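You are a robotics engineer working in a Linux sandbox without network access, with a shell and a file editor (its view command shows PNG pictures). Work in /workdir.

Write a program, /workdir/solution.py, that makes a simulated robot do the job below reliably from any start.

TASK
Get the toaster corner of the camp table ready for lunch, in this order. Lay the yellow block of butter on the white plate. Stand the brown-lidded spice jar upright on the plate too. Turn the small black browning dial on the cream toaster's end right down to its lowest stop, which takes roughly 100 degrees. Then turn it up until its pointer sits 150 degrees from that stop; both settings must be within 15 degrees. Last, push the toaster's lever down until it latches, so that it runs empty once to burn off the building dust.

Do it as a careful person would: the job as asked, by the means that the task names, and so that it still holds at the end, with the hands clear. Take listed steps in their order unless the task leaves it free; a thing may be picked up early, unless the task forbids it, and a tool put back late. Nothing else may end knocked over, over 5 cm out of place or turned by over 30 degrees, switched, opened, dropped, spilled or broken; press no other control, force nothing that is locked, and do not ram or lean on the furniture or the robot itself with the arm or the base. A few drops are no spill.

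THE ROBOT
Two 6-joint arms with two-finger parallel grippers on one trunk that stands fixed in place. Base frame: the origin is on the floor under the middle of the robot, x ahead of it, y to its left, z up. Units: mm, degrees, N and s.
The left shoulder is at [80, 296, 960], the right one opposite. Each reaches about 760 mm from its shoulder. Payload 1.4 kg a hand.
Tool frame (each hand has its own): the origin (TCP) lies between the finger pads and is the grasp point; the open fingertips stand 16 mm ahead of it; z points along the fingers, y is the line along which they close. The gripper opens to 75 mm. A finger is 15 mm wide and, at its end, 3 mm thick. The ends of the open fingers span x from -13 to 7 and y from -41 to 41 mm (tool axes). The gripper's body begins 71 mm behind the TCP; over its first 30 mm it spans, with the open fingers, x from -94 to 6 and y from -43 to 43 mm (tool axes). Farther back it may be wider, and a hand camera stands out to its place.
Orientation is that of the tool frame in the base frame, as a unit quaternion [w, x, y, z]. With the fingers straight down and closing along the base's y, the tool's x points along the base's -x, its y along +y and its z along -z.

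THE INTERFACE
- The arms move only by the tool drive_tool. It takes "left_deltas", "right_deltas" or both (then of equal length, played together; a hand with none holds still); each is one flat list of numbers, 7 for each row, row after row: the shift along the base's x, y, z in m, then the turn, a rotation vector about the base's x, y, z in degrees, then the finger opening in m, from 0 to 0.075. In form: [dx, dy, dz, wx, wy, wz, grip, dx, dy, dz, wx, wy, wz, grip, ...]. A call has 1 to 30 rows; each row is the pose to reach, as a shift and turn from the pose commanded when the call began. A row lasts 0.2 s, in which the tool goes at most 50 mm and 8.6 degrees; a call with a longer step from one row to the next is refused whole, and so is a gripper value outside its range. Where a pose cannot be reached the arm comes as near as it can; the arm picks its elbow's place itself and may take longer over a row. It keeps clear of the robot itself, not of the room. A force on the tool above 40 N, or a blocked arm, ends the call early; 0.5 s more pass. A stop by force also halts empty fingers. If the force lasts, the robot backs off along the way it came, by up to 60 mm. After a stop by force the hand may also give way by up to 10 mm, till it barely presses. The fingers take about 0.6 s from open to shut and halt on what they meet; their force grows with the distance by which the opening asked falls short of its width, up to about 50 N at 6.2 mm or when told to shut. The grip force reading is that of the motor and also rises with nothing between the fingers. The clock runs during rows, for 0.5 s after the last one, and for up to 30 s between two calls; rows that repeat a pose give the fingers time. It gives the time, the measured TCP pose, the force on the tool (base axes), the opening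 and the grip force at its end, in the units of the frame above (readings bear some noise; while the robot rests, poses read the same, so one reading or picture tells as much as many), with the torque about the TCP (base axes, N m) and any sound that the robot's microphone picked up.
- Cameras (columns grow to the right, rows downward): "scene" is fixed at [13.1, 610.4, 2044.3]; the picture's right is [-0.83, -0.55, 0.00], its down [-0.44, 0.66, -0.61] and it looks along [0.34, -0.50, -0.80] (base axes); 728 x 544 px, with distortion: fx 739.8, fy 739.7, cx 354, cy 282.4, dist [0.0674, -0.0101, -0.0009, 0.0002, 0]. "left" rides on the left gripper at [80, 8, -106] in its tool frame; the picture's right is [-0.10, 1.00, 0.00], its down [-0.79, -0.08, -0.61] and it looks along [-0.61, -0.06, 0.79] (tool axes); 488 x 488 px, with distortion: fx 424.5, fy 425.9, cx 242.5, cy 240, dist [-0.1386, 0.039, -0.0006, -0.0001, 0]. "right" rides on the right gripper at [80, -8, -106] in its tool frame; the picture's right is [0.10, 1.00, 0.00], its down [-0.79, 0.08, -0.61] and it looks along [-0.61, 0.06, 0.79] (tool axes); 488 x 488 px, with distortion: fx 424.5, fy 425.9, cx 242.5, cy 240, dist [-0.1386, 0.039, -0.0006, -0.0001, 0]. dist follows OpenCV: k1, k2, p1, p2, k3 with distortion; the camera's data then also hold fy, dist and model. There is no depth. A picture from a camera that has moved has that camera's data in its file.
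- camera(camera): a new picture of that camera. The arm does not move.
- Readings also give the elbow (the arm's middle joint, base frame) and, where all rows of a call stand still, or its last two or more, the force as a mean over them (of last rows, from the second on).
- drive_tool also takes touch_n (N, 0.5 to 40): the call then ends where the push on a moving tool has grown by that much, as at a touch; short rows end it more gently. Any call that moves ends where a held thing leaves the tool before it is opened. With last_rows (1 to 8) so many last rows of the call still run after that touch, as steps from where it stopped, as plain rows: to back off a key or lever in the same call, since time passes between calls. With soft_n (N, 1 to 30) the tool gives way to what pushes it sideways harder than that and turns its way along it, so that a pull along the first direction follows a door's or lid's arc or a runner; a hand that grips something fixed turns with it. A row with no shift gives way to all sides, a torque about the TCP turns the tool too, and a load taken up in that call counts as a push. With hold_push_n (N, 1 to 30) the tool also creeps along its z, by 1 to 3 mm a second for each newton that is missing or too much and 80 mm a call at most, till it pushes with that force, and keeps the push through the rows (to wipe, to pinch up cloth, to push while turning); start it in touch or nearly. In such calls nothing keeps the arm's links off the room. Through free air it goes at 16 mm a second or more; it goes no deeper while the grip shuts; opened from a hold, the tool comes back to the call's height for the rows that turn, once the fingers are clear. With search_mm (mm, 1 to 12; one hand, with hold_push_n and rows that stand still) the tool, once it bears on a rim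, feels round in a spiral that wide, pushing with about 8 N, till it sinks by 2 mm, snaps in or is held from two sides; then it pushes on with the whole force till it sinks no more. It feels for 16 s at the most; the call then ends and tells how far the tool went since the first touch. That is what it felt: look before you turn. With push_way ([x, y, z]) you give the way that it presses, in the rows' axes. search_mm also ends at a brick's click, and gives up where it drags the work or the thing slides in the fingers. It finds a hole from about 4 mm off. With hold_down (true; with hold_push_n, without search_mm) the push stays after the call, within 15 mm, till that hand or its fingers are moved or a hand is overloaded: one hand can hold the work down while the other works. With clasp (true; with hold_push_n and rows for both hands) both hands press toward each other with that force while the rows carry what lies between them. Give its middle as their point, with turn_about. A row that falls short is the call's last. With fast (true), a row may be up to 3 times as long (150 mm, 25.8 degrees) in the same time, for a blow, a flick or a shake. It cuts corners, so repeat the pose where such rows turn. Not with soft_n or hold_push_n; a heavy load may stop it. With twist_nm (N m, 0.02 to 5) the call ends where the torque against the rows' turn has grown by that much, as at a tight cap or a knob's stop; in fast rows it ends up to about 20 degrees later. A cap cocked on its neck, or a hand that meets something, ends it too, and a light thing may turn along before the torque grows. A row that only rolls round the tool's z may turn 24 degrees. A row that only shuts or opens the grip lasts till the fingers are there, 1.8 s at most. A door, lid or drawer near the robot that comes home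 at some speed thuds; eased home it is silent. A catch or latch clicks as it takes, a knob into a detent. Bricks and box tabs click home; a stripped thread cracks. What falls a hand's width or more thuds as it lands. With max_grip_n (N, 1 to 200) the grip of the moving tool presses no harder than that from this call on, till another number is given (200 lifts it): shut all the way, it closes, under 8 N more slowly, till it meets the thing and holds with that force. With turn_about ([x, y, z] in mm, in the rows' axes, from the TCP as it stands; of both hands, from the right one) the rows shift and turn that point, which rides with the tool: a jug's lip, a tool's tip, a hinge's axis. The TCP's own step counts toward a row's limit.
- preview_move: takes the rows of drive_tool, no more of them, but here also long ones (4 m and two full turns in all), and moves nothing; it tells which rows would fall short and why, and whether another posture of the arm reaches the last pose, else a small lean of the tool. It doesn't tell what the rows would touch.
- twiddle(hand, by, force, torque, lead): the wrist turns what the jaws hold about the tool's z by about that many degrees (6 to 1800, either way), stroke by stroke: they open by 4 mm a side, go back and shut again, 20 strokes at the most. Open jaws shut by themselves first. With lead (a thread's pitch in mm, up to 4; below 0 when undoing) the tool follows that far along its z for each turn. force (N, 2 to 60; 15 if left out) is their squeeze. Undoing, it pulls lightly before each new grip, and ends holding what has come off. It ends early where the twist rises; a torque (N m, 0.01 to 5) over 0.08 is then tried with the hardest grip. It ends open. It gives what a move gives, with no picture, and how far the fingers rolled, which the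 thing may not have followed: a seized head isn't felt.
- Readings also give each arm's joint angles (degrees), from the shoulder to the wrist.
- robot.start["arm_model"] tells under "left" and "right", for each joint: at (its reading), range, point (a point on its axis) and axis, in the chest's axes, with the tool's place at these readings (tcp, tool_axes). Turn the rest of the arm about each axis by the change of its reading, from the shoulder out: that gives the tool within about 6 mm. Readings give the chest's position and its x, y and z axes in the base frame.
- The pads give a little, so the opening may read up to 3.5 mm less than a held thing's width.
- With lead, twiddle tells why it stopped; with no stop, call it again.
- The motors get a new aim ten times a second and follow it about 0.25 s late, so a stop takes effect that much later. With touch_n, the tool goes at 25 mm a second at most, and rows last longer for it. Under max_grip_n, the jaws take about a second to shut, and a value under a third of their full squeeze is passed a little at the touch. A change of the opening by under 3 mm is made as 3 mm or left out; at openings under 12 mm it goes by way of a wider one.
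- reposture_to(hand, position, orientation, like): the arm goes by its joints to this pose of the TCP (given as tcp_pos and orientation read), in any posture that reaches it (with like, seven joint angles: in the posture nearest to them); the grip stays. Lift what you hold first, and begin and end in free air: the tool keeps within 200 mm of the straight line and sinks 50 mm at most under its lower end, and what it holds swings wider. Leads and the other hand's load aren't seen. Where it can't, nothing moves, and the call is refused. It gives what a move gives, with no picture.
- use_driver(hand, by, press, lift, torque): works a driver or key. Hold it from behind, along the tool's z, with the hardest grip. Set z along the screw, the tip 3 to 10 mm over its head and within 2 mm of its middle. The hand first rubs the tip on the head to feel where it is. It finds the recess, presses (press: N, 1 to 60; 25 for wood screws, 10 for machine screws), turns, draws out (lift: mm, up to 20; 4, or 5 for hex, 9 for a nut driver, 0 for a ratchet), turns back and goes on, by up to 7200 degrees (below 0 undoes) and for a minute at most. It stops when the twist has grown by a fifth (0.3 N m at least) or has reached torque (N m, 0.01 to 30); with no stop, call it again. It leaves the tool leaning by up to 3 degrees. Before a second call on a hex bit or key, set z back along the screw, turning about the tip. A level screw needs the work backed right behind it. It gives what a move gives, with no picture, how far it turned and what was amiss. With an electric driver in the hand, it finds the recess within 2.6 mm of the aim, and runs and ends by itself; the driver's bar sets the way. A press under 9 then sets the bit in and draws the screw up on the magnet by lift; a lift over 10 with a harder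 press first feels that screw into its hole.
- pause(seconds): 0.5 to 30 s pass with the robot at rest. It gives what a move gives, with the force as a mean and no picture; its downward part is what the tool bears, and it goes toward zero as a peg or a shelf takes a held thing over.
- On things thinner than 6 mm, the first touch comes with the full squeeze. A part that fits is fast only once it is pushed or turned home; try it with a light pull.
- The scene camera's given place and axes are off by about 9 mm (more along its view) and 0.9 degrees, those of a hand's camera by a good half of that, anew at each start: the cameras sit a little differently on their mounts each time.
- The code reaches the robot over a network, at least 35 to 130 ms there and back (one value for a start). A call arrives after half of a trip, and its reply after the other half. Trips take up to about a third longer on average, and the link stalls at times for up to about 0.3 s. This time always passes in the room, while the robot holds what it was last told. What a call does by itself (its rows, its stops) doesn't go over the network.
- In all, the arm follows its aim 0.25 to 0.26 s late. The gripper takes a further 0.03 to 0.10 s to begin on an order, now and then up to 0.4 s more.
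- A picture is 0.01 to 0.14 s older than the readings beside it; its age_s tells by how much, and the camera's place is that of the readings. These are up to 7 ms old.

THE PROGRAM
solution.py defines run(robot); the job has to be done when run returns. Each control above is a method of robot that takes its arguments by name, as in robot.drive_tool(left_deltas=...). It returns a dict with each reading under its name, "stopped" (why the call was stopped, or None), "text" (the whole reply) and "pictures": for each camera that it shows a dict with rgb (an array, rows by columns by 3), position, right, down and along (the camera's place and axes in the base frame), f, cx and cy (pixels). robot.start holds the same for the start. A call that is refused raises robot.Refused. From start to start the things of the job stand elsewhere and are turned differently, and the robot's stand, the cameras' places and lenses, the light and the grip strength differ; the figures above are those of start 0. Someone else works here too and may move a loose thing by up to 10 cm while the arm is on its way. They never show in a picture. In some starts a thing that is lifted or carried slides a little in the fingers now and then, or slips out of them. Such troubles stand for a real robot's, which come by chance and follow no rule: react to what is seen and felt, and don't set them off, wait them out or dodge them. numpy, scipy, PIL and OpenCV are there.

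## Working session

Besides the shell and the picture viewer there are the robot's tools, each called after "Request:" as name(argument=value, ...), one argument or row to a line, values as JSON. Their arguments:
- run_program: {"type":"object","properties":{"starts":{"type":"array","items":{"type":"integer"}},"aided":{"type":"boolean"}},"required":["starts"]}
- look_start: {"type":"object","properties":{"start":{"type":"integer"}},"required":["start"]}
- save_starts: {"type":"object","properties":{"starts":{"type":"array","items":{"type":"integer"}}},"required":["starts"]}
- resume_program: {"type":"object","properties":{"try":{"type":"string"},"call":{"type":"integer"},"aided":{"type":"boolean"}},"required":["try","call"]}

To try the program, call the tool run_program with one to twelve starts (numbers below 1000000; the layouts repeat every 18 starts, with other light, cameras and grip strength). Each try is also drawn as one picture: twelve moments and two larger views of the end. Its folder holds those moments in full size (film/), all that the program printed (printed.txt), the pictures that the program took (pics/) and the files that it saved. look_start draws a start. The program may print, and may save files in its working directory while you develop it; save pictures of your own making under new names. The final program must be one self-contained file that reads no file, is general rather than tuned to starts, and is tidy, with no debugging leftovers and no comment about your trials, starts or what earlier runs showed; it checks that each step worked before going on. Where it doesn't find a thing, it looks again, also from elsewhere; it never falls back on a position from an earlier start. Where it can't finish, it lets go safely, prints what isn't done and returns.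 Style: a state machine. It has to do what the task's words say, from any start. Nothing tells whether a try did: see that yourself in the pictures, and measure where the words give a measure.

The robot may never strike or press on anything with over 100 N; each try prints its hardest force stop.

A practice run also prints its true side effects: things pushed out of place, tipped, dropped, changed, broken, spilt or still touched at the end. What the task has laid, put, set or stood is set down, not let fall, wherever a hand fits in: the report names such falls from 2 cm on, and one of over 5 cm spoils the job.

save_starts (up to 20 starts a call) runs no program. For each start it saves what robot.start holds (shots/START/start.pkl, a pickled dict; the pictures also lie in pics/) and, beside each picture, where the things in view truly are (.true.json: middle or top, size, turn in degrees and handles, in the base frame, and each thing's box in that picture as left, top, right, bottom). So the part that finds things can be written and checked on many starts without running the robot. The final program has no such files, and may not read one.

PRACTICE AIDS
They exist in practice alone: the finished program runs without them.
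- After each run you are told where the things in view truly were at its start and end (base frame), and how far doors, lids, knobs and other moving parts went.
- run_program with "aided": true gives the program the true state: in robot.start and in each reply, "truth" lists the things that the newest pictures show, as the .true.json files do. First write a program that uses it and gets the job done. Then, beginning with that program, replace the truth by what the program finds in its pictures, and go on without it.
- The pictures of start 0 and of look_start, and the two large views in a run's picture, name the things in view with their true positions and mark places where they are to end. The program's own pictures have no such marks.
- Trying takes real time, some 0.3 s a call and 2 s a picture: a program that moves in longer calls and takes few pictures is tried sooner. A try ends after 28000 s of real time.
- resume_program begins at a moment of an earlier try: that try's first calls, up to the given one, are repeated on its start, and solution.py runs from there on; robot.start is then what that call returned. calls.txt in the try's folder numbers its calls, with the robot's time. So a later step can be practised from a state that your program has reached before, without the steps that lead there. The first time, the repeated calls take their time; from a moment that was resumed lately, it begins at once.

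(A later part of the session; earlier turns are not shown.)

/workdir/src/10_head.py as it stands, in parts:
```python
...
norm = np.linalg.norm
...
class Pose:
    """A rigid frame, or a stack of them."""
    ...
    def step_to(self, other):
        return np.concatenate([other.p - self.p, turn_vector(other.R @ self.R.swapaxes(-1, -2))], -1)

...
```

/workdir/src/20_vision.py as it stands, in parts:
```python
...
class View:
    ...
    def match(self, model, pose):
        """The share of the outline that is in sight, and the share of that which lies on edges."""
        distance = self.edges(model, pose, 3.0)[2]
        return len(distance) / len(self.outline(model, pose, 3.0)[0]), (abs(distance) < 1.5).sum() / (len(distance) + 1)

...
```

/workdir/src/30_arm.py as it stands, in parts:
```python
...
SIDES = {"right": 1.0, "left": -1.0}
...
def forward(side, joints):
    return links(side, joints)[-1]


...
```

```bash
cd /workdir; cat src/50_job.py; cat dev/rec.py
```

```text
# ---------------------------------------------------------------------------- the job

DIAL_TO_STOP, DIAL_SETTING = 100.0, 150.0
DIAL_SQUEEZE = 10.0
LEVER_DOUBLING = 60.0   # the lever pushes back twice as hard this far down as at the top
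FELT_STRAIN = 7.5       # degrees; the most that the wrist is left to bear at rest
MOST_TROUBLES = 7       # in a row, before the job is given up
MOST_STATES = 150


class Step(Enum):
    BUTTER = "butter laid on the plate"
    JAR = "spice jar stood on the plate"
    DIAL_DOWN = "dial turned down to its stop"
    DIAL_UP = "dial turned up by 150 degrees"
    LEVER = "lever latched"


class State(Enum):
    PARK = auto()
    ORIENT = auto()
    SURVEY = auto()
    PICK = auto()
    CARRY = auto()
    REPLAN = auto()
    SET_DOWN = auto()
    REACH_DIAL = auto()
    DIAL_DOWN = auto()
    DIAL_UP = auto()
    REACH_LEVER = auto()
    PRESS_LEVER = auto()
    CHECK_LEVER = auto()
    RECOVER = auto()
    GIVE_UP = auto()
    END = auto()


class Job:
    """The state machine. Each state is a method that does one step, checks it and names the next state."""

    def __init__(self, robot):
        self.robot = robot
        self.arms = [Arm(robot, name) for name in SIDES]
        self.arm = self.arms[0]     # the arm at work
        self.world = {}             # the pose of each thing found
        self.scene_excess = 0.0     # how much too high the scene camera's given place is
        self.todo = list(Step)
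        self.troubles = 0
        self.after_parking = State.ORIENT
        self.transfer = None
        self.holding = False
        self.strokes = None         # the hand's tilt and its range of swings at the dial
        self.stalls = 0             # strokes in a row that the dial did not follow
        self.dial_start = None      # the pointer's angle as it was found
        self.dial_stop = None       # and at the lowest stop
        self.push = None            # the hand's pose on top of the lever
        self.pushes = 0

    def run(self):
        state = State.PARK
        for _ in range(MOST_STATES):
            try:
                state = getattr(self, state.name.lower())()
            except (Trouble, self.robot.Refused) as trouble:
                print(f"{state.name}: {trouble}")
                self.troubles += 1
                state = State.RECOVER if self.troubles < MOST_TROUBLES else State.GIVE_UP
            if state is State.END:
                return
        self.give_up()

    def done(self, step):
        if step in self.todo:
            self.todo.remove(step)
            self.troubles = 0
            print("done:", step.value)

    # ------------------------------------------------------------------------ looking

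    def scene(self):
        picture = self.robot.camera(camera="scene")["pictures"]["scene"]
        view = View(picture, camera_of(picture).shifted(-self.scene_excess * Z))
        for arm in self.arms:
            view.hide(arm.bodies())
        return view

    def views(self):
        """The scene camera's view and then, for as long as more are asked for, the raised hands' views."""
        yield self.scene()
        for arm, heading in product(self.arms, (40, 10)):
            arm.follow(arm.joint_line(arm.joints, np.r_[heading, LOOKOUT[1:]]))
            view = arm.view()
            arm.follow(arm.joint_line(arm.joints, PARKED))
            yield view

    def standing(self, view, thing, seen):
        """The pose of a thing that was seen, set on the table or into the plate."""
        pose = view.slid_to(TABLE_Z, thing.model, seen)
        if thing.grips and norm((pose.p - self.world[PLATE].p)[:2]) < 125:
            return view.slid_to(TABLE_Z + WELL_HEIGHT, thing.model, seen)
        return pose

    def note(self, thing, pose):
        self.world[thing] = pose
        if thing is TOASTER:
            self.world[LEVER] = pose

    def find(self, *things):
        """Looks for the things, in this order and from one place after another, until all are found."""
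        missing = list(things)
        for view in self.views():
            for thing in things:
                if thing in missing and (PLATE not in missing or not thing.grips):
                    seen = view.find_on_table(thing, (30, 30, 10, 0.7, 0.7, 15))
                    if seen is not None:
                        self.note(thing, self.standing(view, thing, seen))
                        missing.remove(thing)
                if thing is JAR and thing not in missing:
                    view.hide([self.world[JAR](JAR.skin)])
            if not missing:
                return
        raise Trouble(f"the {missing[0].name} is nowhere in sight")

    def sees_change(self):
        """Looks, with a thing in hand, whether any of the others has been moved."""
        view, held, changed = self.scene(), self.transfer.thing, False
        view.hide([(self.arm.pose * self.transfer.grip.inverse())(1.2 * held.skin)])
        for thing in (PLATE, JAR, BUTTER):
            if thing is not held:
                seen = view.find_near(thing.model, self.world[thing], 110, (30, 30, 10, 0.7, 0.7, 15))
                pose = seen and self.standing(view, thing, seen)
                if pose and norm(pose.p - self.world[thing].p) > 12:
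                    self.world[thing], changed = pose, True
        return changed

    def sight(self, thing, model, reach, leeway, yaws=(0,), tolerance=18.0):
        """Corrects the working arm's pose by a look at a thing. One that is far from its place has been moved."""
        view, expected = self.arm.view(), self.world[thing]
        seen = view.find_near(model, expected, reach, leeway, yaws)
        if seen is None:
            raise Trouble(f"the {thing.name} is not in sight where it was")
        off = norm(seen([model.middle]) - expected([model.middle]))
        if off > tolerance + 6 * self.troubles:
            raise Trouble(f"the {thing.name} is {off:.0f} mm from where it was")
        self.arm.correct(seen, expected)
        return view, seen

    def approach(self, arm, pose):
        """Puts an arm to work and brings its open hand to a pose."""
        self.arm, arm.opening = arm, WIDE
        arm.travel(arm.solve(pose)[0], self.world)

    # ------------------------------------------------------------------------ getting one's bearings

    def park(self):
        """Draws both hands back from the table, clear of the things and out of the scene camera's way."""
        for arm in self.arms:
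            if not self.world:
                arm.follow(arm.joint_line(arm.joints, np.r_[arm.joints[0], PARKED[1:]], PARKED))
            elif abs(arm.joints - PARKED).max() > 6:
                arm.travel(PARKED, self.world)
        return self.after_parking

    def orient(self):
        """Finds the toaster, which marks the furniture too, and ties each arm to it by a look at its end."""
        seen = self.scene().find_on_table(TOASTER, (30, 30, 40, 0.7, 0.7, 5))
        if seen is not None:
            self.scene_excess += seen.p[2] - TABLE_Z
        self.find(TOASTER)
        toaster = self.world[FURNITURE] = self.world[TOASTER]
        for arm in self.arms:
            shoulder = shoulder_of(arm.side)
            heading = bearing(toaster.p - shoulder)
            arm.error[:2] = self.arm.error[:2]
            self.approach(arm, Pose(shoulder + about(Z, heading) @ (370, 0, 120), pointing(heading, 62)))
            self.sight(TOASTER, TOASTER_END, 70, (40, 40, 20, 3, 3, 3), tolerance=90.0)
            arm.travel(PARKED, self.world)
        self.after_parking = State.SURVEY
        return State.SURVEY

    def survey(self):
        """Sees where everything is, and so what is to be done next."""
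        self.find(TOASTER, PLATE, JAR, BUTTER)
        for thing, step in (BUTTER, Step.BUTTER), (JAR, Step.JAR):
            if not self.is_served(thing):
                self.todo = [other for other in Step if other in self.todo or other is step]
                self.transfer = plan_serving(self.arms, self.world, thing)
                if self.transfer is None:
                    raise Trouble(f"neither arm can take the {thing.name} to the plate")
                return State.PICK
            self.done(step)
        return State.REACH_DIAL if Step.DIAL_UP in self.todo else State.REACH_LEVER

    def is_served(self, thing):
        """Whether it is in the plate's well; the butter has to leave room for the jar."""
        if norm((self.world[thing].p - self.world[PLATE].p)[:2]) > WELL_RADIUS - 15:
            return False
        return thing is JAR or self.is_served(JAR) or roomiest_spot(self.world)[1] > JAR.width / 2 + 5

    # ------------------------------------------------------------------------ the butter and the jar

    def pick(self):
        """Closes in on the thing by sight, grips it and lifts it."""
        arm, thing, grip = self.transfer.arm, self.transfer.thing, self.transfer.grip
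        hand = self.world[thing] * grip
        leeway = (20, 20, 12, 2, 2, 6) if thing is BUTTER else (20, 20, 12, 0.3, 0.3, 0.1)
        self.approach(arm, hand.backed(HOVER))
        self.sight(thing, thing.model, 45, leeway, (-8, 0, 8) if thing is BUTTER else (0,))
        arm.settle(hand.backed(HOVER - 10), within=5.0)
        arm.settle(hand.backed(30), within=3.5, pace=10.0)
        self.sight(thing, thing.model, 12, leeway, tolerance=12.0)
        arm.settle(hand, pace=10.0)
        arm.set_fingers(0.0, thing.squeeze)
        if abs(arm.gap - thing.width) > 7:
            raise Trouble(f"the {thing.name} is not gripped: the fingers are {arm.gap:.0f} mm apart")
        self.holding = True
        arm.glide(lifted(self.world[thing]) * grip, pace=10.0)
        arm.settle(lifted(self.world[thing]) * grip, within=4.0, pace=10.0)
        self.check_hold()
        return State.REPLAN if self.sees_change() else State.CARRY

    def check_hold(self):
        if self.arm.gap < EMPTY_GAP:
            raise Trouble(f"the {self.transfer.thing.name} has slipped out of the fingers")

    def carry(self):
        """Carries the thing low over the table to above its goal."""
        arm, thing, grip = self.arm, self.transfer.thing, self.transfer.grip
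        stops = carry_way(arm, self.world, thing, grip, arm.pose * grip.inverse(), self.transfer.goal)[1]
        arm.glide(*(stop * grip for stop in stops))
        arm.settle(stops[-1] * grip, within=5.0)
        self.check_hold()
        return State.REPLAN if self.sees_change() else State.SET_DOWN

    def replan(self):
        """Finds a new goal for the thing in hand: on the plate or else on the table."""
        thing, grip = self.transfer.thing, self.transfer.grip
        held = self.arm.pose * grip.inverse()
        world = {**self.world, thing: Pose(held.p, about(Z, held.yaw))}
        for goals in (plate_goals, table_goals):
            plan = plan_transfer([self.arm], world, thing, grip[None], *goals(world, thing))
            if plan is not None:
                self.transfer = plan
                return State.CARRY
        raise Trouble(f"there is no place for the {thing.name}")

    def set_down(self):
        """Lowers the thing until it stands, lets go and backs off."""
        arm, hand = self.arm, self.transfer.goal * self.transfer.grip
        arm.settle(hand.shifted(14 * Z), pace=8.0)
        self.lower(hand)
        self.world[self.transfer.thing] = self.transfer.goal
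        arm.set_fingers(WIDE)
        self.holding = False
        arm.glide(arm.pose.backed(30).shifted(4 * Z), hand.backed(HOVER), pace=10.0)
        return State.PARK

    def lower(self, over):
        """Lowers the hand through a pose until what it holds stops sinking."""
        arm = self.arm
        for _ in range(25):
            height = arm.pose.p[2]
            arm.glide(over.shifted((height - 8 - over.p[2]) * Z), pace=4.0)
            self.check_hold()
            if height - arm.pose.p[2] < 2.5 and arm.pose.p[2] < over.p[2] + 25:
                return
        raise Trouble("the held thing meets no ground")

    # ------------------------------------------------------------------------ the dial

    def reach_dial(self):
        """Brings the open fingers before the dial."""
        plan = plan_strokes(self.arms, self.world)
        if plan is None:
            raise Trouble("neither arm reaches the dial")
        arm, tilt, low, high = plan
        self.strokes, self.stalls = (tilt, low, high), 0
        hand = dial_hold(self.world[TOASTER], tilt, (low + high) / 2)
        self.approach(arm, hand.backed(HOVER))
        self.sight(TOASTER, PANEL, 35, (20, 20, 12, 2, 2, 2), tolerance=25.0)
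        arm.opening = DIAL_OPENING
        arm.settle(hand.backed(25), pace=10.0)
        return State.DIAL_DOWN if Step.DIAL_DOWN in self.todo else State.DIAL_UP

    def dial_down(self):
        """Turns the dial down, stroke by stroke, until its pointer no longer follows the hand."""
        pointer = self.read_dial()
        if self.dial_start is None:
            self.dial_start = pointer
        for _ in range(16):
            left = DIAL_TO_STOP + wrap(pointer - self.dial_start)
            pointer = self.stroke(-max(left + 5, 14))
            if self.stalls >= (1 if left < 15 else 3):
                self.dial_stop, self.stalls = pointer, 0
                self.done(Step.DIAL_DOWN)
                return State.DIAL_UP
        raise Trouble("the dial does not come to its stop")

    def dial_up(self):
        """Turns the dial up until its pointer is at the setting."""
        pointer = self.read_dial()
        for _ in range(18):
            wanted = wrap(self.dial_stop + DIAL_SETTING - pointer)
            if abs(wanted) < 5:
                self.arm.back_off(HOVER)
                self.done(Step.DIAL_UP)
                return State.PARK
            pointer = self.stroke(wanted + 2 * np.sign(wanted))
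        raise Trouble("the dial does not come to its setting")

    def read_dial(self):
        view, seen = self.sight(TOASTER, PANEL, 12, (8, 8, 8, 1.5, 1, 1), tolerance=14.0)
        pointer = view.pointer(seen)
        if pointer is None:
            raise Trouble("the dial's pointer is not in sight")
        return pointer

    def stroke(self, wanted):
        """Grips the dial, harder after a stall, turns it by up to this much, lets go and reads the pointer."""
        arm, toaster = self.arm, self.world[TOASTER]
        tilt, low, high = self.strokes
        made = np.clip(wanted, low - high, high - low)
        start, end = (low + high - made) / 2, (low + high + made) / 2
        swing = bearing((toaster.R.T @ arm.pose.R)[1:, 1])
        arm.glide(*dial_hold(toaster, tilt, np.linspace(swing, start, 5)[1:]).shifted(-5 * toaster.R[:, 0]))
        before = self.read_dial()
        arm.settle(dial_hold(toaster, tilt, start), within=1.7)
        arm.set_fingers(0.0, DIAL_SQUEEZE * min(1 + self.stalls, 3))
        if abs(arm.gap - DIAL_WIDTH) > 5:
            raise Trouble(f"the dial is not gripped: the fingers are {arm.gap:.0f} mm apart")
        arm.glide(*dial_hold(toaster, tilt, np.linspace(start, end, 7)[1:]))
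        arm.set_fingers(DIAL_OPENING)
        after = self.read_dial()
        self.stalls = self.stalls + 1 if wrap(after - before) / made < 0.3 else 0
        return after

    # ------------------------------------------------------------------------ the lever

    def reach_lever(self):
        """Brings the shut fingertips over the lever's knob."""
        plan = plan_push(self.arms, self.world)
        if plan is None:
            raise Trouble("neither arm reaches the lever")
        arm, look, self.push = plan
        self.approach(arm, look)
        self.sight(TOASTER, TOASTER_END, 35, (20, 20, 12, 2, 2, 2), tolerance=25.0)
        arm.opening = 0.0
        arm.settle(self.push.shifted(12 * Z).backed(30), within=4.0, max_grip_n=200)
        arm.settle(self.push.shifted(10 * Z), within=2.5, pace=8.0)
        return State.PRESS_LEVER

    def press_lever(self):
        """Feels how hard the lever pushes back, then takes it down in one stroke that allows for the joints' give."""
        arm, hand = self.arm, self.push
        self.after_parking = State.CHECK_LEVER
        free, depth = arm.strain, -10.0
        for _ in range(14):
            arm.glide(hand.shifted(-(depth + 12) * Z), pace=6.0)
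            depth, load = hand.p[2] - arm.pose.p[2], arm.strain - free
            if depth > 30 or abs(load).max() > FELT_STRAIN:
                break
        down, up = np.linspace(depth, LEVER_TRAVEL, 15)[1:], np.linspace(LEVER_TRAVEL, 38, 9)[1:]
        loads = (LEVER_DOUBLING + down) / (LEVER_DOUBLING + max(depth, 0)) * 1.2 ** self.pushes
        loads = np.r_[loads, loads[-1] * np.r_[np.linspace(1.05, 1.3, 6), 1.3, 1.3, np.linspace(1.1, 0, 8)]]
        depths = np.r_[down, np.full(8, LEVER_TRAVEL), up]
        self.pushes += 1
        arm.follow(arm.solve(hand.shifted(-np.outer(depths, Z)))[0], more_strain=np.outer(loads - 1, load))
        arm.glide(hand.shifted(8 * Z))
        arm.back_off(HOVER)
        arm.opening = WIDE
        return State.PARK

    def check_lever(self):
        """Sees, with the hands clear, whether the lever has stayed down."""
        for view in self.views():
            up, down = (view.find_near(LEVER.model, self.world[LEVER].shifted(-depth * Z), 12, (8, 8, 4, 0.3, 0.3, 0.3))
                        for depth in (0, LEVER_TRAVEL))
            if down and not up:
                self.done(Step.LEVER)
                return State.END
            if up and not down:
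                self.after_parking = State.SURVEY
                raise Trouble("the lever has come up again")
        raise Trouble("the lever is nowhere in sight")

    # ------------------------------------------------------------------------ when something goes wrong

    def recover(self):
        """Finds a place for what is still held; otherwise lets go, backs off and starts afresh."""
        self.holding = self.holding and self.arm.gap > EMPTY_GAP
        if self.holding:
            return State.REPLAN
        self.arm.set_fingers(WIDE)
        self.arm.back_off(HOVER)
        return State.PARK

    def give_up(self):
        """Sets down what is held, takes the hands clear and tells what is left."""
        with suppress(Trouble, self.robot.Refused):
            if self.holding:
                self.lower(self.arm.pose)
        self.holding = False
        with suppress(Trouble, self.robot.Refused):
            self.recover()
            self.park()
        print("not done:", "; ".join(step.value for step in self.todo))
        return State.END


def run(robot):
    Job(robot).run()


# ======================================================================= practice recorder
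import pickle, time, traceback
np.set_printoptions(precision=1, suppress=True, linewidth=200)
LOG, NOTES = [], []
def note(*a): NOTES.append(f"[{len(LOG)}] " + " ".join(str(x) for x in a))
class Rec:
    def __init__(s, robot):
        s._r = robot; s.start = robot.start; s.Refused = robot.Refused
        if "left" not in (s.start.get("pictures") or {}) or "left_opening" not in s.start:
            s.start = dict(robot.pause(seconds=0.5)); s.start["pictures"] = {h: robot.camera(camera=h)["pictures"][h] for h in SIDES}
    def __getattr__(s, name):
        f = getattr(s._r, name)
        def call(**kw):
            r = f(**kw); LOG.append(dict(call=name, kw=kw, reply=r)); return r
        return call
def _wrap(cls, name, after=None, before=None):
    f = getattr(cls, name)
    def g(self, *a, **k):
        pre = before(self, *a, **k) if before else None
        try: r = f(self, *a, **k)
        except Trouble as t:
            note("TROUBLE in", name, t); raise
        if after: after(self, r, pre, *a, **k)
        return r
    setattr(cls, name, g)
def _follow(s, r, pre, path, *a, **k):
    q = np.atleast_2d(path)[-1]; off = forward(s.side, q).step_to(s.read); h = s.name; R = s.reply
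    LOG[-1].update(arm=h, want=q, aim=s.aim, slack=s.slack, error=s.error.copy())
    snd = [l for l in R["text"].split("\n") if "sound" in l.lower() or "click" in l.lower() or "thud" in l.lower()]
    note(f" {h[0]} t{R['time']:.0f} n{len(np.atleast_2d(path))} at", s.pose.p.round(), "off", off, "dq", q - pre, "strain", s.strain, "F", np.round(R[h + "_wrist_force"]), "gap", s.gap, R[h + "_finger_force"], *snd)
_wrap(Arm, "follow", _follow, lambda s, *a, **k: s.joints)
def _view(s, r, pre):
    LOG[-1].update(arm=s.name, camera=(r.camera.p, r.camera.R), gap=s.gap)
    if pre is None and s.mount is not None: note("  mount", s.name, s.given_mount.step_to(s.mount))
_wrap(Arm, "view", _view, lambda s: s.mount)
_wrap(Arm, "correct", lambda s, r, pre, *a: note("  correct", s.name, "by", s.error - pre, "error", s.error), lambda s, *a: s.error.copy())
def _locate(s, r, pre, model, *a, **k):
    if LOG: LOG[-1].setdefault("fits", []).append((model.parts, model.colour, model.contrast, r and (r.p, r.R), (s.camera.p, s.camera.R), s.hidden)); LOG[-1]['white'] = s.white
    note("  locate", model.colour, len(model.parts), r and (r.p.round(1), round(float(r.yaw), 1), np.round(s.match(model, r), 2).tolist()))
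_wrap(View, "locate", _locate)
_wrap(View, "pointer", lambda s, r, pre, *a: note("  pointer", r))
for _s in State:
    if hasattr(Job, _s.name.lower()): _wrap(Job, _s.name.lower(), before=lambda s, n=_s.name: note("==", n, *(() if n != "PICK" else (s.transfer.thing.name, s.transfer.arm.name, round(s.transfer.rating), "goal", s.transfer.goal.p))))
_wrap(Job, 'set_down', before=lambda s: s.arm.view())
def run(robot):
    job = Job(Rec(robot))
    try: globals().get("experiment", Job.run)(job)
    except Exception: print(traceback.format_exc()); note(traceback.format_exc())
    finally:
        open("notes.txt", "w").write("\n".join(NOTES) + "\n"); pickle.dump(LOG, open("log.pkl", "wb"))
```

```bash
cd /workdir; cat dev/t_log.py dev/n.sh dev/tr.sh dev/common.py dev/overlay.py; for r in 016_start1 016_start6 016_start11; do echo == $r; grep -n -A14 "== SET_DOWN" runs/$r/notes.txt | cut -c1-190 | grep -v "^--" | head -34; done
```

```text
exec(open('/workdir/dev/common.py').read())
L=pickle.load(open(sys.argv[1]+'/log.pkl','rb'))
for i in range(int(sys.argv[2]),int(sys.argv[3])+1):
    e=L[i-1]
    if 'aim' in e:
        h=e['arm']; s=SIDES[h]; R=e['reply']; w,x,y,z=R[h+'_orientation']
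        read=Pose(R[h+'_tcp_pos'],Rotation.from_quat([x,y,z,w]).as_matrix())
        lag=read.step_to(forward(s,e['aim']))
        print(i,'lag',lag,round(norm(lag[:3])),round(norm(lag[3:]),1),'q',R[h+'_joint angles'],'dq',e['aim']-solve(s,read)[0],'T',R[h+'_ft_torque'],'F',R[h+'_wrist_force'])
    else:
        print(i,e['call'],np.array(e['kw'].get('right_deltas',e['kw'].get('left_deltas',[]))).reshape(-1,7)*[1000,1000,1000,1,1,1,1000]); print(e['reply']['text'])
#!/bin/sh
# n.sh RUN FROM TO : compact notes by line numbers
sed -n "${2:-1},${3:-999}p" /workdir/runs/$1/notes.txt | sed 's/dq \[[^]]*\]//; s/array//g; s/  */ /g' | cut -c1-170
#!/bin/sh
# tr.sh RUN BEFORE AFTER [N]: notes around the first N troubles
grep -m ${4:-20} -B${2:-8} -A${3:-2} -E "TROUBLE in (pick|carry|replan|set_down|reach|dial|press|check|survey|orient|park|recover)" /workdir/runs/$1/notes.txt | sed 's/dq \[[^]]*\]//; s/array//g; s/  */ /g' | cut -c1-170
import sys,pickle,json,time,glob
exec(''.join(open(f).read() for f in sorted(glob.glob('/workdir/src/*.py')) if f.split('/')[-1][:2]<=__import__('os').environ.get('UPTO','99')))
np.set_printoptions(precision=1,suppress=True,linewidth=220)
class Fake:
    def __init__(s,n): s.start=pickle.load(open(f'/workdir/shots/{n}/start.pkl','rb'))
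    class Refused(Exception): pass
def true_world(s):
    T={t['name']:t for t in json.load(open(f'/workdir/shots/{s}/pics/000_scene.true.json'))['things']}
    f=lambda c,y=0: Pose((c[0],c[1],880),about(Z,float(y)))
    t=f(np.array(T['toaster lever']['handles'][0])+[14.3,-30,0])
    return {FURNITURE:t,TOASTER:t,LEVER:t,PLATE:f(T['dinner plate']['centre']),BUTTER:f(T['butter']['centre'],T['butter']['yaw']),JAR:f(T['lid']['centre'])}
exec(open('/workdir/dev/common.py').read())
# overlay.py RUN OUT calls... : pictures with the fitted outlines
L=pickle.load(open(sys.argv[1]+'/log.pkl','rb')); tiles=[]
for i in map(int,sys.argv[3:]):
    e=L[i-1]; pic=list(e['reply']['pictures'].values())[0]; S=2 if pic['rgb'].shape[1]<600 else 2
    im=cv2.resize(np.ascontiguousarray(pic['rgb']).astype(np.uint8),None,fx=S,fy=S,interpolation=cv2.INTER_CUBIC)
    for parts,col,con,pose,cam,hid in e.get('fits',[]):
        v=View(pic,Pose(*cam),e.get('white')); v.hidden=hid
        for c in cv2.findContours(cv2.resize(hid,None,fx=S,fy=S),cv2.RETR_LIST,cv2.CHAIN_APPROX_SIMPLE)[0]: cv2.polylines(im,[c],True,(0,0,255),1)
        if pose:
            m=Model(parts,col,con,3); P=Pose(*pose); pts,n,d=v.edges(m,P,3.0)
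            for q,dd in zip(v.project(P(pts)),d): cv2.circle(im,tuple(((q+0.5)*S).astype(int)),1,(0,255,0) if abs(dd)<1.5 else (255,0,0),-1)
    cv2.putText(im,str(i),(5,25),0,0.9,(255,0,255),2); tiles.append(im)
h=max(t.shape[0] for t in tiles); w=max(t.shape[1] for t in tiles); n=min(len(tiles),int(__import__('os').environ.get('COLS',2)))
M=np.zeros((h*((len(tiles)+n-1)//n),w*n,3),np.uint8)
for k,t in enumerate(tiles): M[k//n*h:k//n*h+t.shape[0],k%n*w:k%n*w+t.shape[1]]=t
f=min(1,1500/M.shape[1]); cv2.imwrite(sys.argv[2],cv2.resize(M,None,fx=f,fy=f,interpolation=cv2.INTER_AREA)[...,::-1])
== 016_start1
40:[27] == SET_DOWN
41-[28]  r t82 n4 at [ 597. -231.  927.] off [ 5.1  0.1  7.7  0.2 -2.   0.2] dq [-0.1 -0.6  8.1 -7.5  0.3 -0.2] strain [ 0.   0.1 -0.6  0.5  0.4  0.1] F [6. 1. 2.] gap 52.5 5.2
42-[29]  r t83 n1 at [ 590. -230.  919.] off [-1.5  0.4  0.  -0.2  0.5 -0.2] dq [0.1 0.7 0.  1.2 0.2 0.4] strain [-0.1 -0.1 -0.1 -0.3  0.1 -0.1] F [-4. -1.  0.] gap 52.5 4.4
43-[30]  r t84 n3 at [ 592. -232.  913.] off [ 0.3 -1.4  1.9 -0.4 -0.  -0.1] dq [-0.2  0.1  1.6 -2.1 -0.5 -0.3] strain [-0.1 -0.1  0.4 -0.8 -0.3  0. ] F [5. 1. 3.] gap 52.6 4.8
44-[31]  r t85 n3 at [ 594. -231.  908.] off [ 3.  -0.3  3.4  0.1 -1.1 -0.1] dq [ 0.   0.   1.8 -1.9 -0.4  0.1] strain [-0.1  0.4 -0.   0.2 -0.3 -0. ] F [6. 2. 6.] gap 52.6 4.7
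45-[32]  r t86 n3 at [ 595. -230.  906.] off [ 3.2  1.1  5.6  0.3 -1.2  0.2] dq [ 0.1  0.5  0.5  0.  -0.1 -0. ] strain [-0.1  0.9 -0.2  1.  -0.2  0. ] F [ 5. -0.  5.] gap 52.6 5.0
46-[33]  r t88 n2 at [ 594. -230.  902.] off [-0.8  0.1 -4.1 -0.1  0.6 -0. ] dq [0. 0. 0. 0. 0. 0.] strain [-0.1  0.4  0.1  0.7 -0.2 -0. ] F [1. 0. 3.] gap 74.6 0.0
47-[34]  r t90 n9 at [ 548. -239.  960.] off [-3.5 -1.3 -7.9 -0.   1.5  0.1] dq [ -0.1 -11.8   4.8   7.6   0.1  -0. ] strain [ 0.1 -0.2 -0.3  0.2  0.1  0.1] F [6. 2. 1.] gap 74.6 0.0
48-[34] == PARK
49-[36]  r t99 n40 at [ 170. -318.  997.] off [-1.6 -0.7  1.6 -0.4 -0.7  0.1] dq [ -8.2 -76.4  63.9  23.7   1.4  -4.2] strain [-0.1  0.7 -0.3 -0.1 -0.3  0.1] F [ 2. -1.  5.] gap 74.6 0.1
50-[36] == SURVEY
51-[37]   locate dark 3 (array([667.7, -46. , 878.4]), -0.6, [1.0, 0.96])
52-[37]   locate bright 1 (array([489.7, 147. , 890.4]), -2.1, [1.0, 0.99])
53-[37]   locate brown 1 (array([ 438.3, -117.5,  882.2]), -1.1, [1.0, 0.96])
54-[37]   locate yellow 1 (array([ 567.1, -237.1,  885.4]), 9.1, [1.0, 0.98])
73:[51] == SET_DOWN
74-[52]  r t126 n3 at [462. 159. 930.] off [-0.3 -0.1  4.7 -0.  -0.3 -0.1] dq [ 0.  -0.2  5.1 -5.2  0.2 -0.2] strain [-0.   0.2 -1.5 -1.6 -0.1  0. ] F [ 3.  2. -1.] gap 53.1 3.0
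75-[53]  r t127 n1 at [463. 158. 921.] off [ 1.2 -1.  -3.8 -0.3  0.3 -0.1] dq [-0.1  0.5 -0.  -0.2 -0.3  0.1] strain [ 0.1 -0.4 -1.2 -1.8 -0.1  0. ] F [-4. -4. -1.] gap 53.1 3.0
76-[54]  r t128 n1 at [462. 161. 924.] off [-0.4  2.2 -1.5  0.4 -0.1  0.2] dq [ 0.1 -0.4 -0.   0.1 -0.1 -0. ] strain [ 0.  -0.5 -1.5 -1.   0.1 -0. ] F [ 6.  6. -1.] gap 52.6 4.4
77-[55]  r t129 n3 at [465. 161. 923.] off [ 3.   1.8  7.5  0.6 -0.9 -0.3] dq [-0.1 -0.4  2.4 -2.   0.3  0. ] strain [ 0.  -0.3 -0.6 -1.  -0.3 -0. ] F [6. 6. 0.] gap 52.6 4.3
78-[56]  r t130 n2 at [467. 162. 924.] off [ 1.6  1.3  1.4  0.4 -0.3 -0.1] dq [0. 0. 0. 0. 0. 0.] strain [ 0.  -0.4 -0.5 -0.6 -0.3 -0.1] F [ 3.  4. -1.] gap 74.6 0.0
79-[57]  r t133 n8 at [432. 125. 973.] off [ 3.6  6.   8.7  1.3 -1.3  0.4] dq [ -0.2 -16.9  20.   -1.5  -0.5  -0.2] strain [-0.1 -0.6  0.8  0.1 -0.1  0.2] F [9. 9. 2.] gap 74.6 0.0
80-[57] == PARK
81-[59]  r t145 n55 at [ 163. -320.  997.] off [-3.9  0.7 -1.8  0.1 -0.2 -0.1] dq [-48.1 -79.   61.1  49.7   3.5  -3.8] strain [-0.2  0.6 -0.  -0.1 -0.1 -0.1] F [1. 2. 2.] gap 74.6 0.1
82-[59] == SURVEY
83-[60]   locate dark 3 (array([667.5, -46.1, 878.6]), -0.6, [1.0, 0.96])
84-[60]   locate bright 1 (array([489.7, 146.9, 890.6]), -2.5, [1.0, 0.99])
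85-[60]   locate brown 1 (array([ 438.2, -117.6,  882.2]), -0.4, [1.0, 0.96])
86-[60]   locate yellow 1 (array([475. , 184.1, 881.1]), 50.4, [1.0, 0.98])
87-[60] == PICK jar left 23 goal [522.5 134.4 886. ]
123:[86] == SET_DOWN
124-[87]  l t209 n3 at [524. 133. 966.] off [ 1.9 -0.9 -0.4  0.4  0.3 -0.3] dq [ 0.   2.   2.8 -4.9  0.1 -0.4] strain [ 0.2 -0.6 -0.  -1.7  0.3  0. ] F [ 1. -1.  2.] gap 41.3 17.5
125-[88]  l t210 n3 at [522. 135. 956.] off [-0.6  1.2 -1.2  0.2  0.   0.3] dq [-0.1  0.   2.2 -2.6  0.   0.3] strain [ 0.2 -0.5 -0.3 -1.5 -0.1 -0. ] F [ 1. -1.  1.] gap 41.3 17.4
126-[89]  l t211 n3 at [523. 134. 950.] off [ 0.1 -0.6  1.3 -0.1 -0.2 -0.1] dq [-0.   0.8  1.  -1.9 -0.4 -0. ] strain [ 0.1 -0.4 -0.4 -1.4  0.  -0. ] F [0. 0. 2.] gap 41.3 16.9
== 016_start6
56:[40] == SET_DOWN
57-[41]  r t114 n3 at [444. 139. 920.] off [-0.7 -3.  -4.8 -0.1  0.7 -0.1] dq [-0.2 -0.1  4.6 -4.1 -0.4  0.3] strain [ 0.2 -0.6 -1.2 -1.2  0.7 -0.1] F [-3. -2. -3.] gap 52.6 5.6
58-[42]  r t115 n1 at [445. 141. 927.] off [ 0.3 -0.3  1.7 -0.4 -0.2 -0.1] dq [ 0.3  0.1 -1.   0.3  0.5 -0.2] strain [ 0.1 -0.7 -0.7 -1.8  0.2  0. ] F [-1. -2. -2.] gap 52.6 5.9
59-[43]  r t117 n3 at [445. 141. 919.] off [ 0.7 -0.6  0.6 -0.1 -0.  -0.1] dq [-0.1  0.1  1.6 -1.9 -0.4  0.1] strain [ 0.1 -0.7 -0.6 -1.9  0.2  0.1] F [0. 0. 0.] gap 52.6 5.6
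60-[44]  r t118 n3 at [444. 144. 913.] off [-0.5  2.7  1.7  0.7  0.  -0. ] dq [ 0.1  0.3  1.3 -1.6 -0.   0. ] strain [ 0.  -0.7 -0.4 -1.7  0.4 -0.3] F [4. 3. 1.] gap 52.6 5.5
61-[45]  r t119 n3 at [447. 142. 910.] off [ 2.6  0.5  5.2  0.3 -0.6  0. ] dq [-0.1  0.3  1.1 -1.   0.2 -0.4] strain [ 0.1 -0.4 -0.1 -1.6  0.3 -0. ] F [0. 0. 2.] gap 52.6 6.6
62-[46]  r t120 n3 at [447. 145. 909.] off [ 2.1  3.7  7.2  0.7 -1.5  0.1] dq [ 0.1  0.4  0.8 -0.5 -0.1  0.3] strain [-0.1  0.1 -0.1 -0.4 -0.4  0.3] F [1. 1. 4.] gap 52.6 6.1
63-[47]  r t122 n2 at [447. 146. 910.] off [ 0.2  0.7  0.7  0.5  0.2 -0.1] dq [0. 0. 0. 0. 0. 0.] strain [-0.1  0.2 -0.2 -0.1 -0.1 -0.1] F [-1.  0.  2.] gap 74.5 0.1
64-[48]  r t124 n9 at [404. 118. 967.] off [ 1.1  0.4 -1.8  0.4  0.1 -0.3] dq [  1.9 -12.7   6.4   8.4   1.1   1.6] strain [ 0.1  0.1 -0.6  0.5  0.1 -0.4] F [4. 5. 1.] gap 74.5 0.1
65-[48] == PARK
66-[50]  r t137 n57 at [ 173. -299.  994.] off [-1.  -0.5  3.3 -0.1 -0.4  0.6] dq [-53.  -71.6  51.8  46.8 -13.2 -16. ] strain [ 0.2  0.5  0.  -0.1  0.2  0.4] F [1. 2. 1.] gap 74.5 0.1
67-[50] == SURVEY
68-[51]   locate dark 3 (array([670.3, -17.6, 880.9]), 0.7, [1.0, 0.97])
69-[51]   locate bright 1 (array([471.4, 120.8, 887.2]), -0.9, [1.0, 0.98])
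70-[51]   locate brown 1 (array([ 519.1, -199. ,  880.6]), -1.6, [1.0, 0.96])
110:[79] == SET_DOWN
111-[80]  r t193 n3 at [499. 101. 963.] off [ 1.2 -0.7 -2.6 -0.1  0.3  0.5] dq [-0.4  0.4  4.2 -3.7 -1.5 -0.1] strain [ 0.1 -0.7  0.2 -1.5 -0.5  0.6] F [-3. -2.  0.] gap 42.9 14.8
112-[81]  r t194 n3 at [497. 104. 960.] off [-0.1  2.3  4.9  0.5 -0.1  0.2] dq [ 0.2 -0.7  3.3 -3.5  0.5  0.7] strain [-0.  -0.7  0.9 -1.6 -0.1  0.3] F [5. 2. 0.] gap 42.9 14.1
113-[82]  r t195 n3 at [500. 103. 960.] off [ 2.1  1.3  7.4  1.4 -1.1  0.3] dq [-0.1  0.1  1.3 -0.8  0.3 -0.4] strain [ 0.1 -0.   0.4  0.1  0.6  0.1] F [0. 1. 1.] gap 42.5 12.8
114-[83]  r t197 n2 at [499. 103. 959.] off [-0.1  0.1 -0.7  0.1 -0.1 -0.1] dq [0. 0. 0. 0. 0. 0.] strain [ 0.1  0.2 -0.3  0.9  0.6 -0.1] F [4. 2. 1.] gap 74.5 0.1
115-[84]  r t199 n9 at [496.  37. 985.] off [-1.4 -0.3 -4.  -1.1  0.7 -0.2] dq [-6.5 -6.5  1.5 13.6 -3.7 -8.5] strain [-0.1 -0.2  0.2 -0.4 -0.2  0. ] F [ 5.  2. -2.] gap 74.5 0.0
116-[84] == PARK
117-[87]  r t215 n68 at [ 178. -290.  988.] off [ 0.1  0.4  1.2  0.3 -0.6  0. ] dq [-24.8 -78.2  61.5  37.5  53.7  49.9] strain [ 0.2  0.2  0.3 -0.3  0.2  0.3] F [ 2. -1.  2.] gap 74.5 0.0
118-[87] == SURVEY
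119-[88]   locate dark 3 (array([670.3, -17.7, 881. ]), 0.7, [1.0, 0.97])
120-[88]   locate bright 1 (array([471.3, 120.8, 887.3]), -0.9, [1.0, 0.98])
121-[88]   locate brown 1 (array([502.4, 103.8, 880.7]), 0.6, [1.0, 0.96])
122-[88]   locate yellow 1 (array([455.4, 158.5, 882.5]), 30.3, [0.77, 0.98])
123-[88] == REACH_DIAL
124-[91]  r t230 n62 at [591. -49. 945.] off [-1.2  0.8 -3.2  0.   0.2 -0. ] dq [  18.3   71.6  -23.3 -102.8  -10.6   49.1] strain [ 0.1 -0.  -0.1  0.1  0.1  0.1] F [-7. -4.  1.] gap 74.5 0.
== 016_start11
44:[34] == SET_DOWN
45-[35]  r t81 n4 at [471.  -4. 924.] off [ 2.5  1.7  4.9  0.6 -1.1 -0.1] dq [-0.   0.6  6.  -6.9 -0.1  0.1] strain [-0.  -0.4 -0.2  0.3 -0.1  0. ] F [-2. -1.  0.] gap 52.3 5.3
46-[36]  r t82 n1 at [466.  -8. 919.] off [-1.9 -2.4 -0.4 -0.1  0.3  0.1] dq [-0.1  0.5 -0.   0.7 -0.2 -0. ] strain [ 0.1  0.  -0.9  0.3  0.1  0.2] F [ 0.  0. -0.] gap 52.3 5.6
47-[37]  r t82 n1 at [465.  -6. 916.] off [-2.8 -0.4 -3.  -0.4  0.7 -0. ] dq [ 0.1  0.1 -0.  -0.7  0.2  0.1] strain [ 0.  -0.2 -0.9 -0.3  0.2 -0. ] F [-7. -5. -1.] gap 52.3 5.4
48-[38]  r t83 n1 at [469.  -7. 917.] off [ 1.  -1.4 -1.6 -0.2  0.1 -0.1] dq [-0.1 -0.3  0.  -0.6  0.  -0.2] strain [ 0.2 -0.4 -1.  -0.2  0.2  0.1] F [ 0.  2. -1.] gap 52.3 5.8
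49-[39]  r t84 n3 at [468.  -4. 914.] off [ 0.1  1.4  4.2  0.3 -0.5  0.1] dq [ 0.2  0.6  0.8 -1.1  0.   0.2] strain [ 0.   0.1 -0.9 -0.1  0.1  0.1] F [-0. -0.  1.] gap 52.3 6.4
50-[40]  r t86 n3 at [469.  -6. 910.] off [ 1.2  0.3  3.9  0.2 -0.4 -0.2] dq [-0.2  0.6  0.6 -0.7 -0.1 -0. ] strain [ 0.   0.3 -0.5 -0.5 -0.1 -0. ] F [-1. -0.  3.] gap 52.3 6.0
51-[41]  r t87 n3 at [472.  -4. 908.] off [ 3.3  1.7  6.1  0.5 -1.   0. ] dq [ 0.   0.4  1.1 -1.2 -0.2 -0.1] strain [ 0.   0.6  0.  -0.2 -0.3  0.1] F [1. 2. 6.] gap 52.3 5.7
52-[42]  r t88 n2 at [471.  -4. 908.] off [-0.1  0.1  0.8 -0.  -0.1 -0. ] dq [0. 0. 0. 0. 0. 0.] strain [ 0.   0.7 -0.  -0.2 -0.4  0.1] F [-0.  0. -0.] gap 74.9 0.0
53-[43]  r t91 n9 at [427.  -6. 961.] off [-0.6  0.6 -6.6 -0.2  0.8  0.4] dq [ 3.5 -8.4 -1.8 12.5  1.3  3.5] strain [ 0.1  0.1 -0.4  0.2  0.2  0.4] F [-0. -1. -3.] gap 74.9 0.1
54-[43] == PARK
55-[45]  r t103 n54 at [ 182. -283.  990.] off [-0.9 -0.9  2.  -0.3 -0.4 -0.5] dq [-41.8 -63.5  45.   29.2 -20.7 -36.9] strain [ 0.1  0.6 -0.1 -0.1 -0.2 -0. ] F [1. 3. 3.] gap 74.9 0.0
56-[45] == SURVEY
57-[46]   locate dark 3 (array([677.1,  35.5, 879.9]), 0.5, [1.0, 0.93])
58-[46]   locate bright 1 (array([501.6, 179. , 883.7]), -1.1, [0.88, 0.99])
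82:[63] == SET_DOWN
83-[64]  l t137 n3 at [498. 205. 924.] off [ 2.2 -0.4 -0.9  0.1  0.2  0.3] dq [-0.1  1.9  3.3 -5.6 -0.2 -0.2] strain [-0.  -1.1 -0.1 -2.   0.2 -0.2] F [-1.  0.  0.] gap 52.3 5.4
84-[65]  l t138 n3 at [496. 206. 915.] off [-0.1  0.3 -1.1  0.  -0.2 -0.2] dq [-0.  -0.   2.1 -2.3 -0.2 -0.2] strain [ 0.1 -1.  -0.6 -1.3  0.3  0.1] F [ 1. -2. -1.] gap 52.3 5.3
85-[66]  l t139 n3 at [498. 204. 914.] off [ 1.8 -1.7  6.7 -0.1 -0.9 -0.2] dq [ 0.1  0.8  0.9 -1.4  0.1  0.3] strain [-0.2 -0.4 -0.2 -1.3  0.2  0.1] F [1. 0. 3.] gap 52.3 5.3
86-[67]  l t141 n2 at [500. 203. 915.] off [ 2.3 -0.5  1.4 -0.1 -0.6 -0. ] dq [0. 0. 0. 0. 0. 0.] strain [-0.1 -0.4 -0.2 -0.7  0.1  0.2] F [2. 0. 2.] gap 74.9 0.0
87-[68]  l t143 n9 at [450. 206. 974.] off [ 2.1  1.1  5.2 -0.4 -1.   0.6] dq [  2.6 -12.6   0.6  14.    1.6   2.3] strain [ 0.   0.2 -0.2 -0.3 -0.1 -0.1] F [ 3.  1. -0.] gap 74.9 0.1
88-[68] == PARK
89-[70]  l t152 n35 at [188. 328. 980.] off [ 0.7 -1.4  1.4 -0.2 -0.6 -0.1] dq [-21.2 -39.5  15.3  50.9 -12.2 -17. ] strain [-0.3  0.5  0.  -0.2  0.  -0.4] F [ 3. -1.  3.] gap 74.9 0.1
90-[70] == SURVEY
91-[71]   locate dark 3 (array([677.1,  35.5, 879.9]), 0.5, [1.0, 0.93])
92-[71]   locate bright 1 (array([501.7, 179.1, 883.5]), -1.0, [0.88, 0.99])
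93-[71]   locate brown 1 (array([ 446.8, -120.6,  882.1]), 0.3, [1.0, 0.97])
94-[71]   locate yellow 1 (array([497.4, 193.5, 879.5]), 0.0, [1.0, 0.99])
95-[71] == PICK jar right 25 goal [502.2 133.5 886. ]
96-[73]  r t161 n32 at [ 391. -155.  978.] off [ 0.2 -0.  -5.4 -0.4  1.   0.1] dq [ 16.6  17.7  14.  -76.3 -12.1  -6.4] strain [ 0.2 -0.4 -0.  -0.4 -0.1  0.1] F [ 1. -1.  3.] gap 74.9 0.0
113:[85] == SET_DOWN
114-[86]  r t178 n3 at [506. 138. 981.] off [ 3.7  4.5 15.3  1.9 -2.3 -0.2] dq [ 0.1  0.6  4.3 -4.8  0.3 -0.3] strain [ 0.   0.2 -0.1  1.9 -0.1  0.1] F [3. 2. 2.] gap 38.2 11.0
115-[86] TROUBLE in set_down the right hand has met something
116-[86] TROUBLE in set_down the right hand has met something
```

```bash
cd /workdir; cat > dev/t_lag.py <<'EOF'
exec(open('/workdir/dev/common.py').read())
import re
rows=[]
for run in sys.argv[1:]:
    L=pickle.load(open(run+'/log.pkl','rb')); st={}
    for l in open(run+'/notes.txt'):
        m=re.match(r'\[(\d+)\] == (\w+)',l)
        if m: st[int(m[1])]=m[2]
    cur='PARK'; prev={}
    for i,e in enumerate(L):
        cur=st.get(i,cur)
        if 'aim' in e:
            h=e['arm']; s=SIDES[h]; R=e['reply']; w,x,y,z=R[h+'_orientation']
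            read=Pose(R[h+'_tcp_pos'],Rotation.from_quat([x,y,z,w]).as_matrix())
            lag=read.step_to(forward(s,e['aim']-e['slack']))
            d=lag-prev.get(h,lag); prev[h]=lag
            rows.append((run,i+1,cur,R[h+'_opening'],norm(lag[:3]),norm(lag[3:]),norm(d[:3]),norm(d[3:]),lag[2]))
for stt in sorted(set(r[2] for r in rows)):
    a=np.array([r[4:] for r in rows if r[2]==stt]); print(stt,len(a),'lag',np.percentile(a[:,0],[50,90,99,100]),np.percentile(a[:,1],[50,90,99,100]),'d',np.percentile(a[:,2],[50,90,99,100]),np.percentile(a[:,3],[50,90,99,100]))
for r in rows:
    if r[6]>14 and r[2] not in('PRESS_LEVER',): print(r[:4],np.array(r[4:]))
EOF
python3 dev/t_lag.py runs/016_* runs/014_start0 runs/014_start2 runs/014_start7 runs/013_start4
```

```text
CARRY 29 lag [12.  16.  19.8 19.9] [2.2 3.  3.2 3.2] d [ 3.8  6.7 11.2 12.8] [0.9 1.5 2.6 2.8]
DIAL_DOWN 180 lag [2.6 5.4 7.8 8.4] [0.5 1.3 1.7 1.9] d [2.  4.5 6.8 8.6] [0.5 1.2 1.6 1.9]
DIAL_UP 231 lag [ 2.6  6.6 17.6 21.3] [0.4 1.3 2.6 3.5] d [ 2.6  5.8  9.6 10.7] [0.6 1.4 2.2 3.3]
ORIENT 32 lag [2.1 2.6 2.8 2.9] [0.4 0.5 0.8 0.8] d [3.5 4.7 5.2 5.3] [0.7 1.  1.2 1.3]
PARK 64 lag [ 1.4  2.6 11.9 14.7] [0.4 0.7 1.5 1.7] d [ 1.8  4.6 10.5 15.5] [0.5 0.9 2.6 4.7]
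PICK 193 lag [ 2.7 12.  17.4 18.5] [0.4 2.  2.9 3.2] d [ 2.5  6.5 17.3 19.9] [0.5 1.3 2.8 3.3]
PRESS_LEVER 84 lag [30.7 61.1 71.4 79.2] [ 5.  10.3 11.4 12. ] d [ 7.8 12.  72.6 73.5] [ 1.4  2.3 12.7 12.9]
REACH_DIAL 19 lag [1.7 2.6 2.9 2.9] [0.3 0.5 0.7 0.8] d [2.1 2.7 3.  3. ] [0.6 0.9 1.  1. ]
REACH_LEVER 37 lag [ 1.9  6.  15.7 17.7] [0.4 1.  3.4 3.7] d [ 2.1  5.6  9.4 11.1] [0.5 0.9 1.5 1.7]
RECOVER 29 lag [ 2.1 14.  25.6 29.8] [0.3 1.7 5.1 5.9] d [ 1.  16.9 82.3 85.6] [ 0.3  1.5 13.1 13.6]
SET_DOWN 144 lag [ 5.8 15.9 19.8 20.3] [1.2 2.9 3.3 3.4] d [ 3.2  7.7 16.  18.7] [0.5 1.5 2.7 3. ]
SURVEY 48 lag [1.9 2.9 3.3 3.4] [0.8 1.1 1.3 1.4] d [3.6 4.6 5.7 5.8] [1.6 2.  2.2 2.2]
('runs/016_start1', 46, 'PICK', 53.1) [16.5  2.5 19.9  3.2 13.7]
('runs/016_start1', 185, 'RECOVER', 74.7) [13.5  3.2 73.9 13.6 12.4]
('runs/016_start1', 186, 'RECOVER', 74.7) [29.8  5.9 16.6  2.6 28.6]
('runs/016_start1', 189, 'PARK', 74.7) [14.7  1.7 15.5  4.7 14.2]
('runs/016_start11', 86, 'SET_DOWN', 38.2) [ 8.8  2.  16.7  3.  -7.6]
('runs/016_start11', 91, 'SET_DOWN', 38.2) [ 8.7  1.3 15.1  2.4 -8.3]
('runs/016_start11', 103, 'SET_DOWN', 74.9) [ 5.1  0.7 18.7  2.9  3.9]
('runs/016_start2', 24, 'PICK', 52.5) [14.7  2.5 16.4  2.6 12.5]
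('runs/016_start2', 109, 'RECOVER', 74.6) [ 4.4  0.2 18.3  1.2  4.4]
('runs/014_start2', 25, 'PICK', 52.5) [16.   2.7 17.1  2.7 13.6]
('runs/014_start2', 262, 'RECOVER', 75.0) [ 7.8  1.7 85.6 11.7  6.5]
('runs/014_start7', 23, 'PICK', 52.4) [15.6  2.5 16.2  2.7 13.7]
('runs/014_start7', 51, 'PICK', 51.9) [18.5  3.2 19.5  3.3 17.2]
('runs/013_start4', 63, 'PICK', 42.5) [12.   1.9 14.6  2.4 11.6]
```

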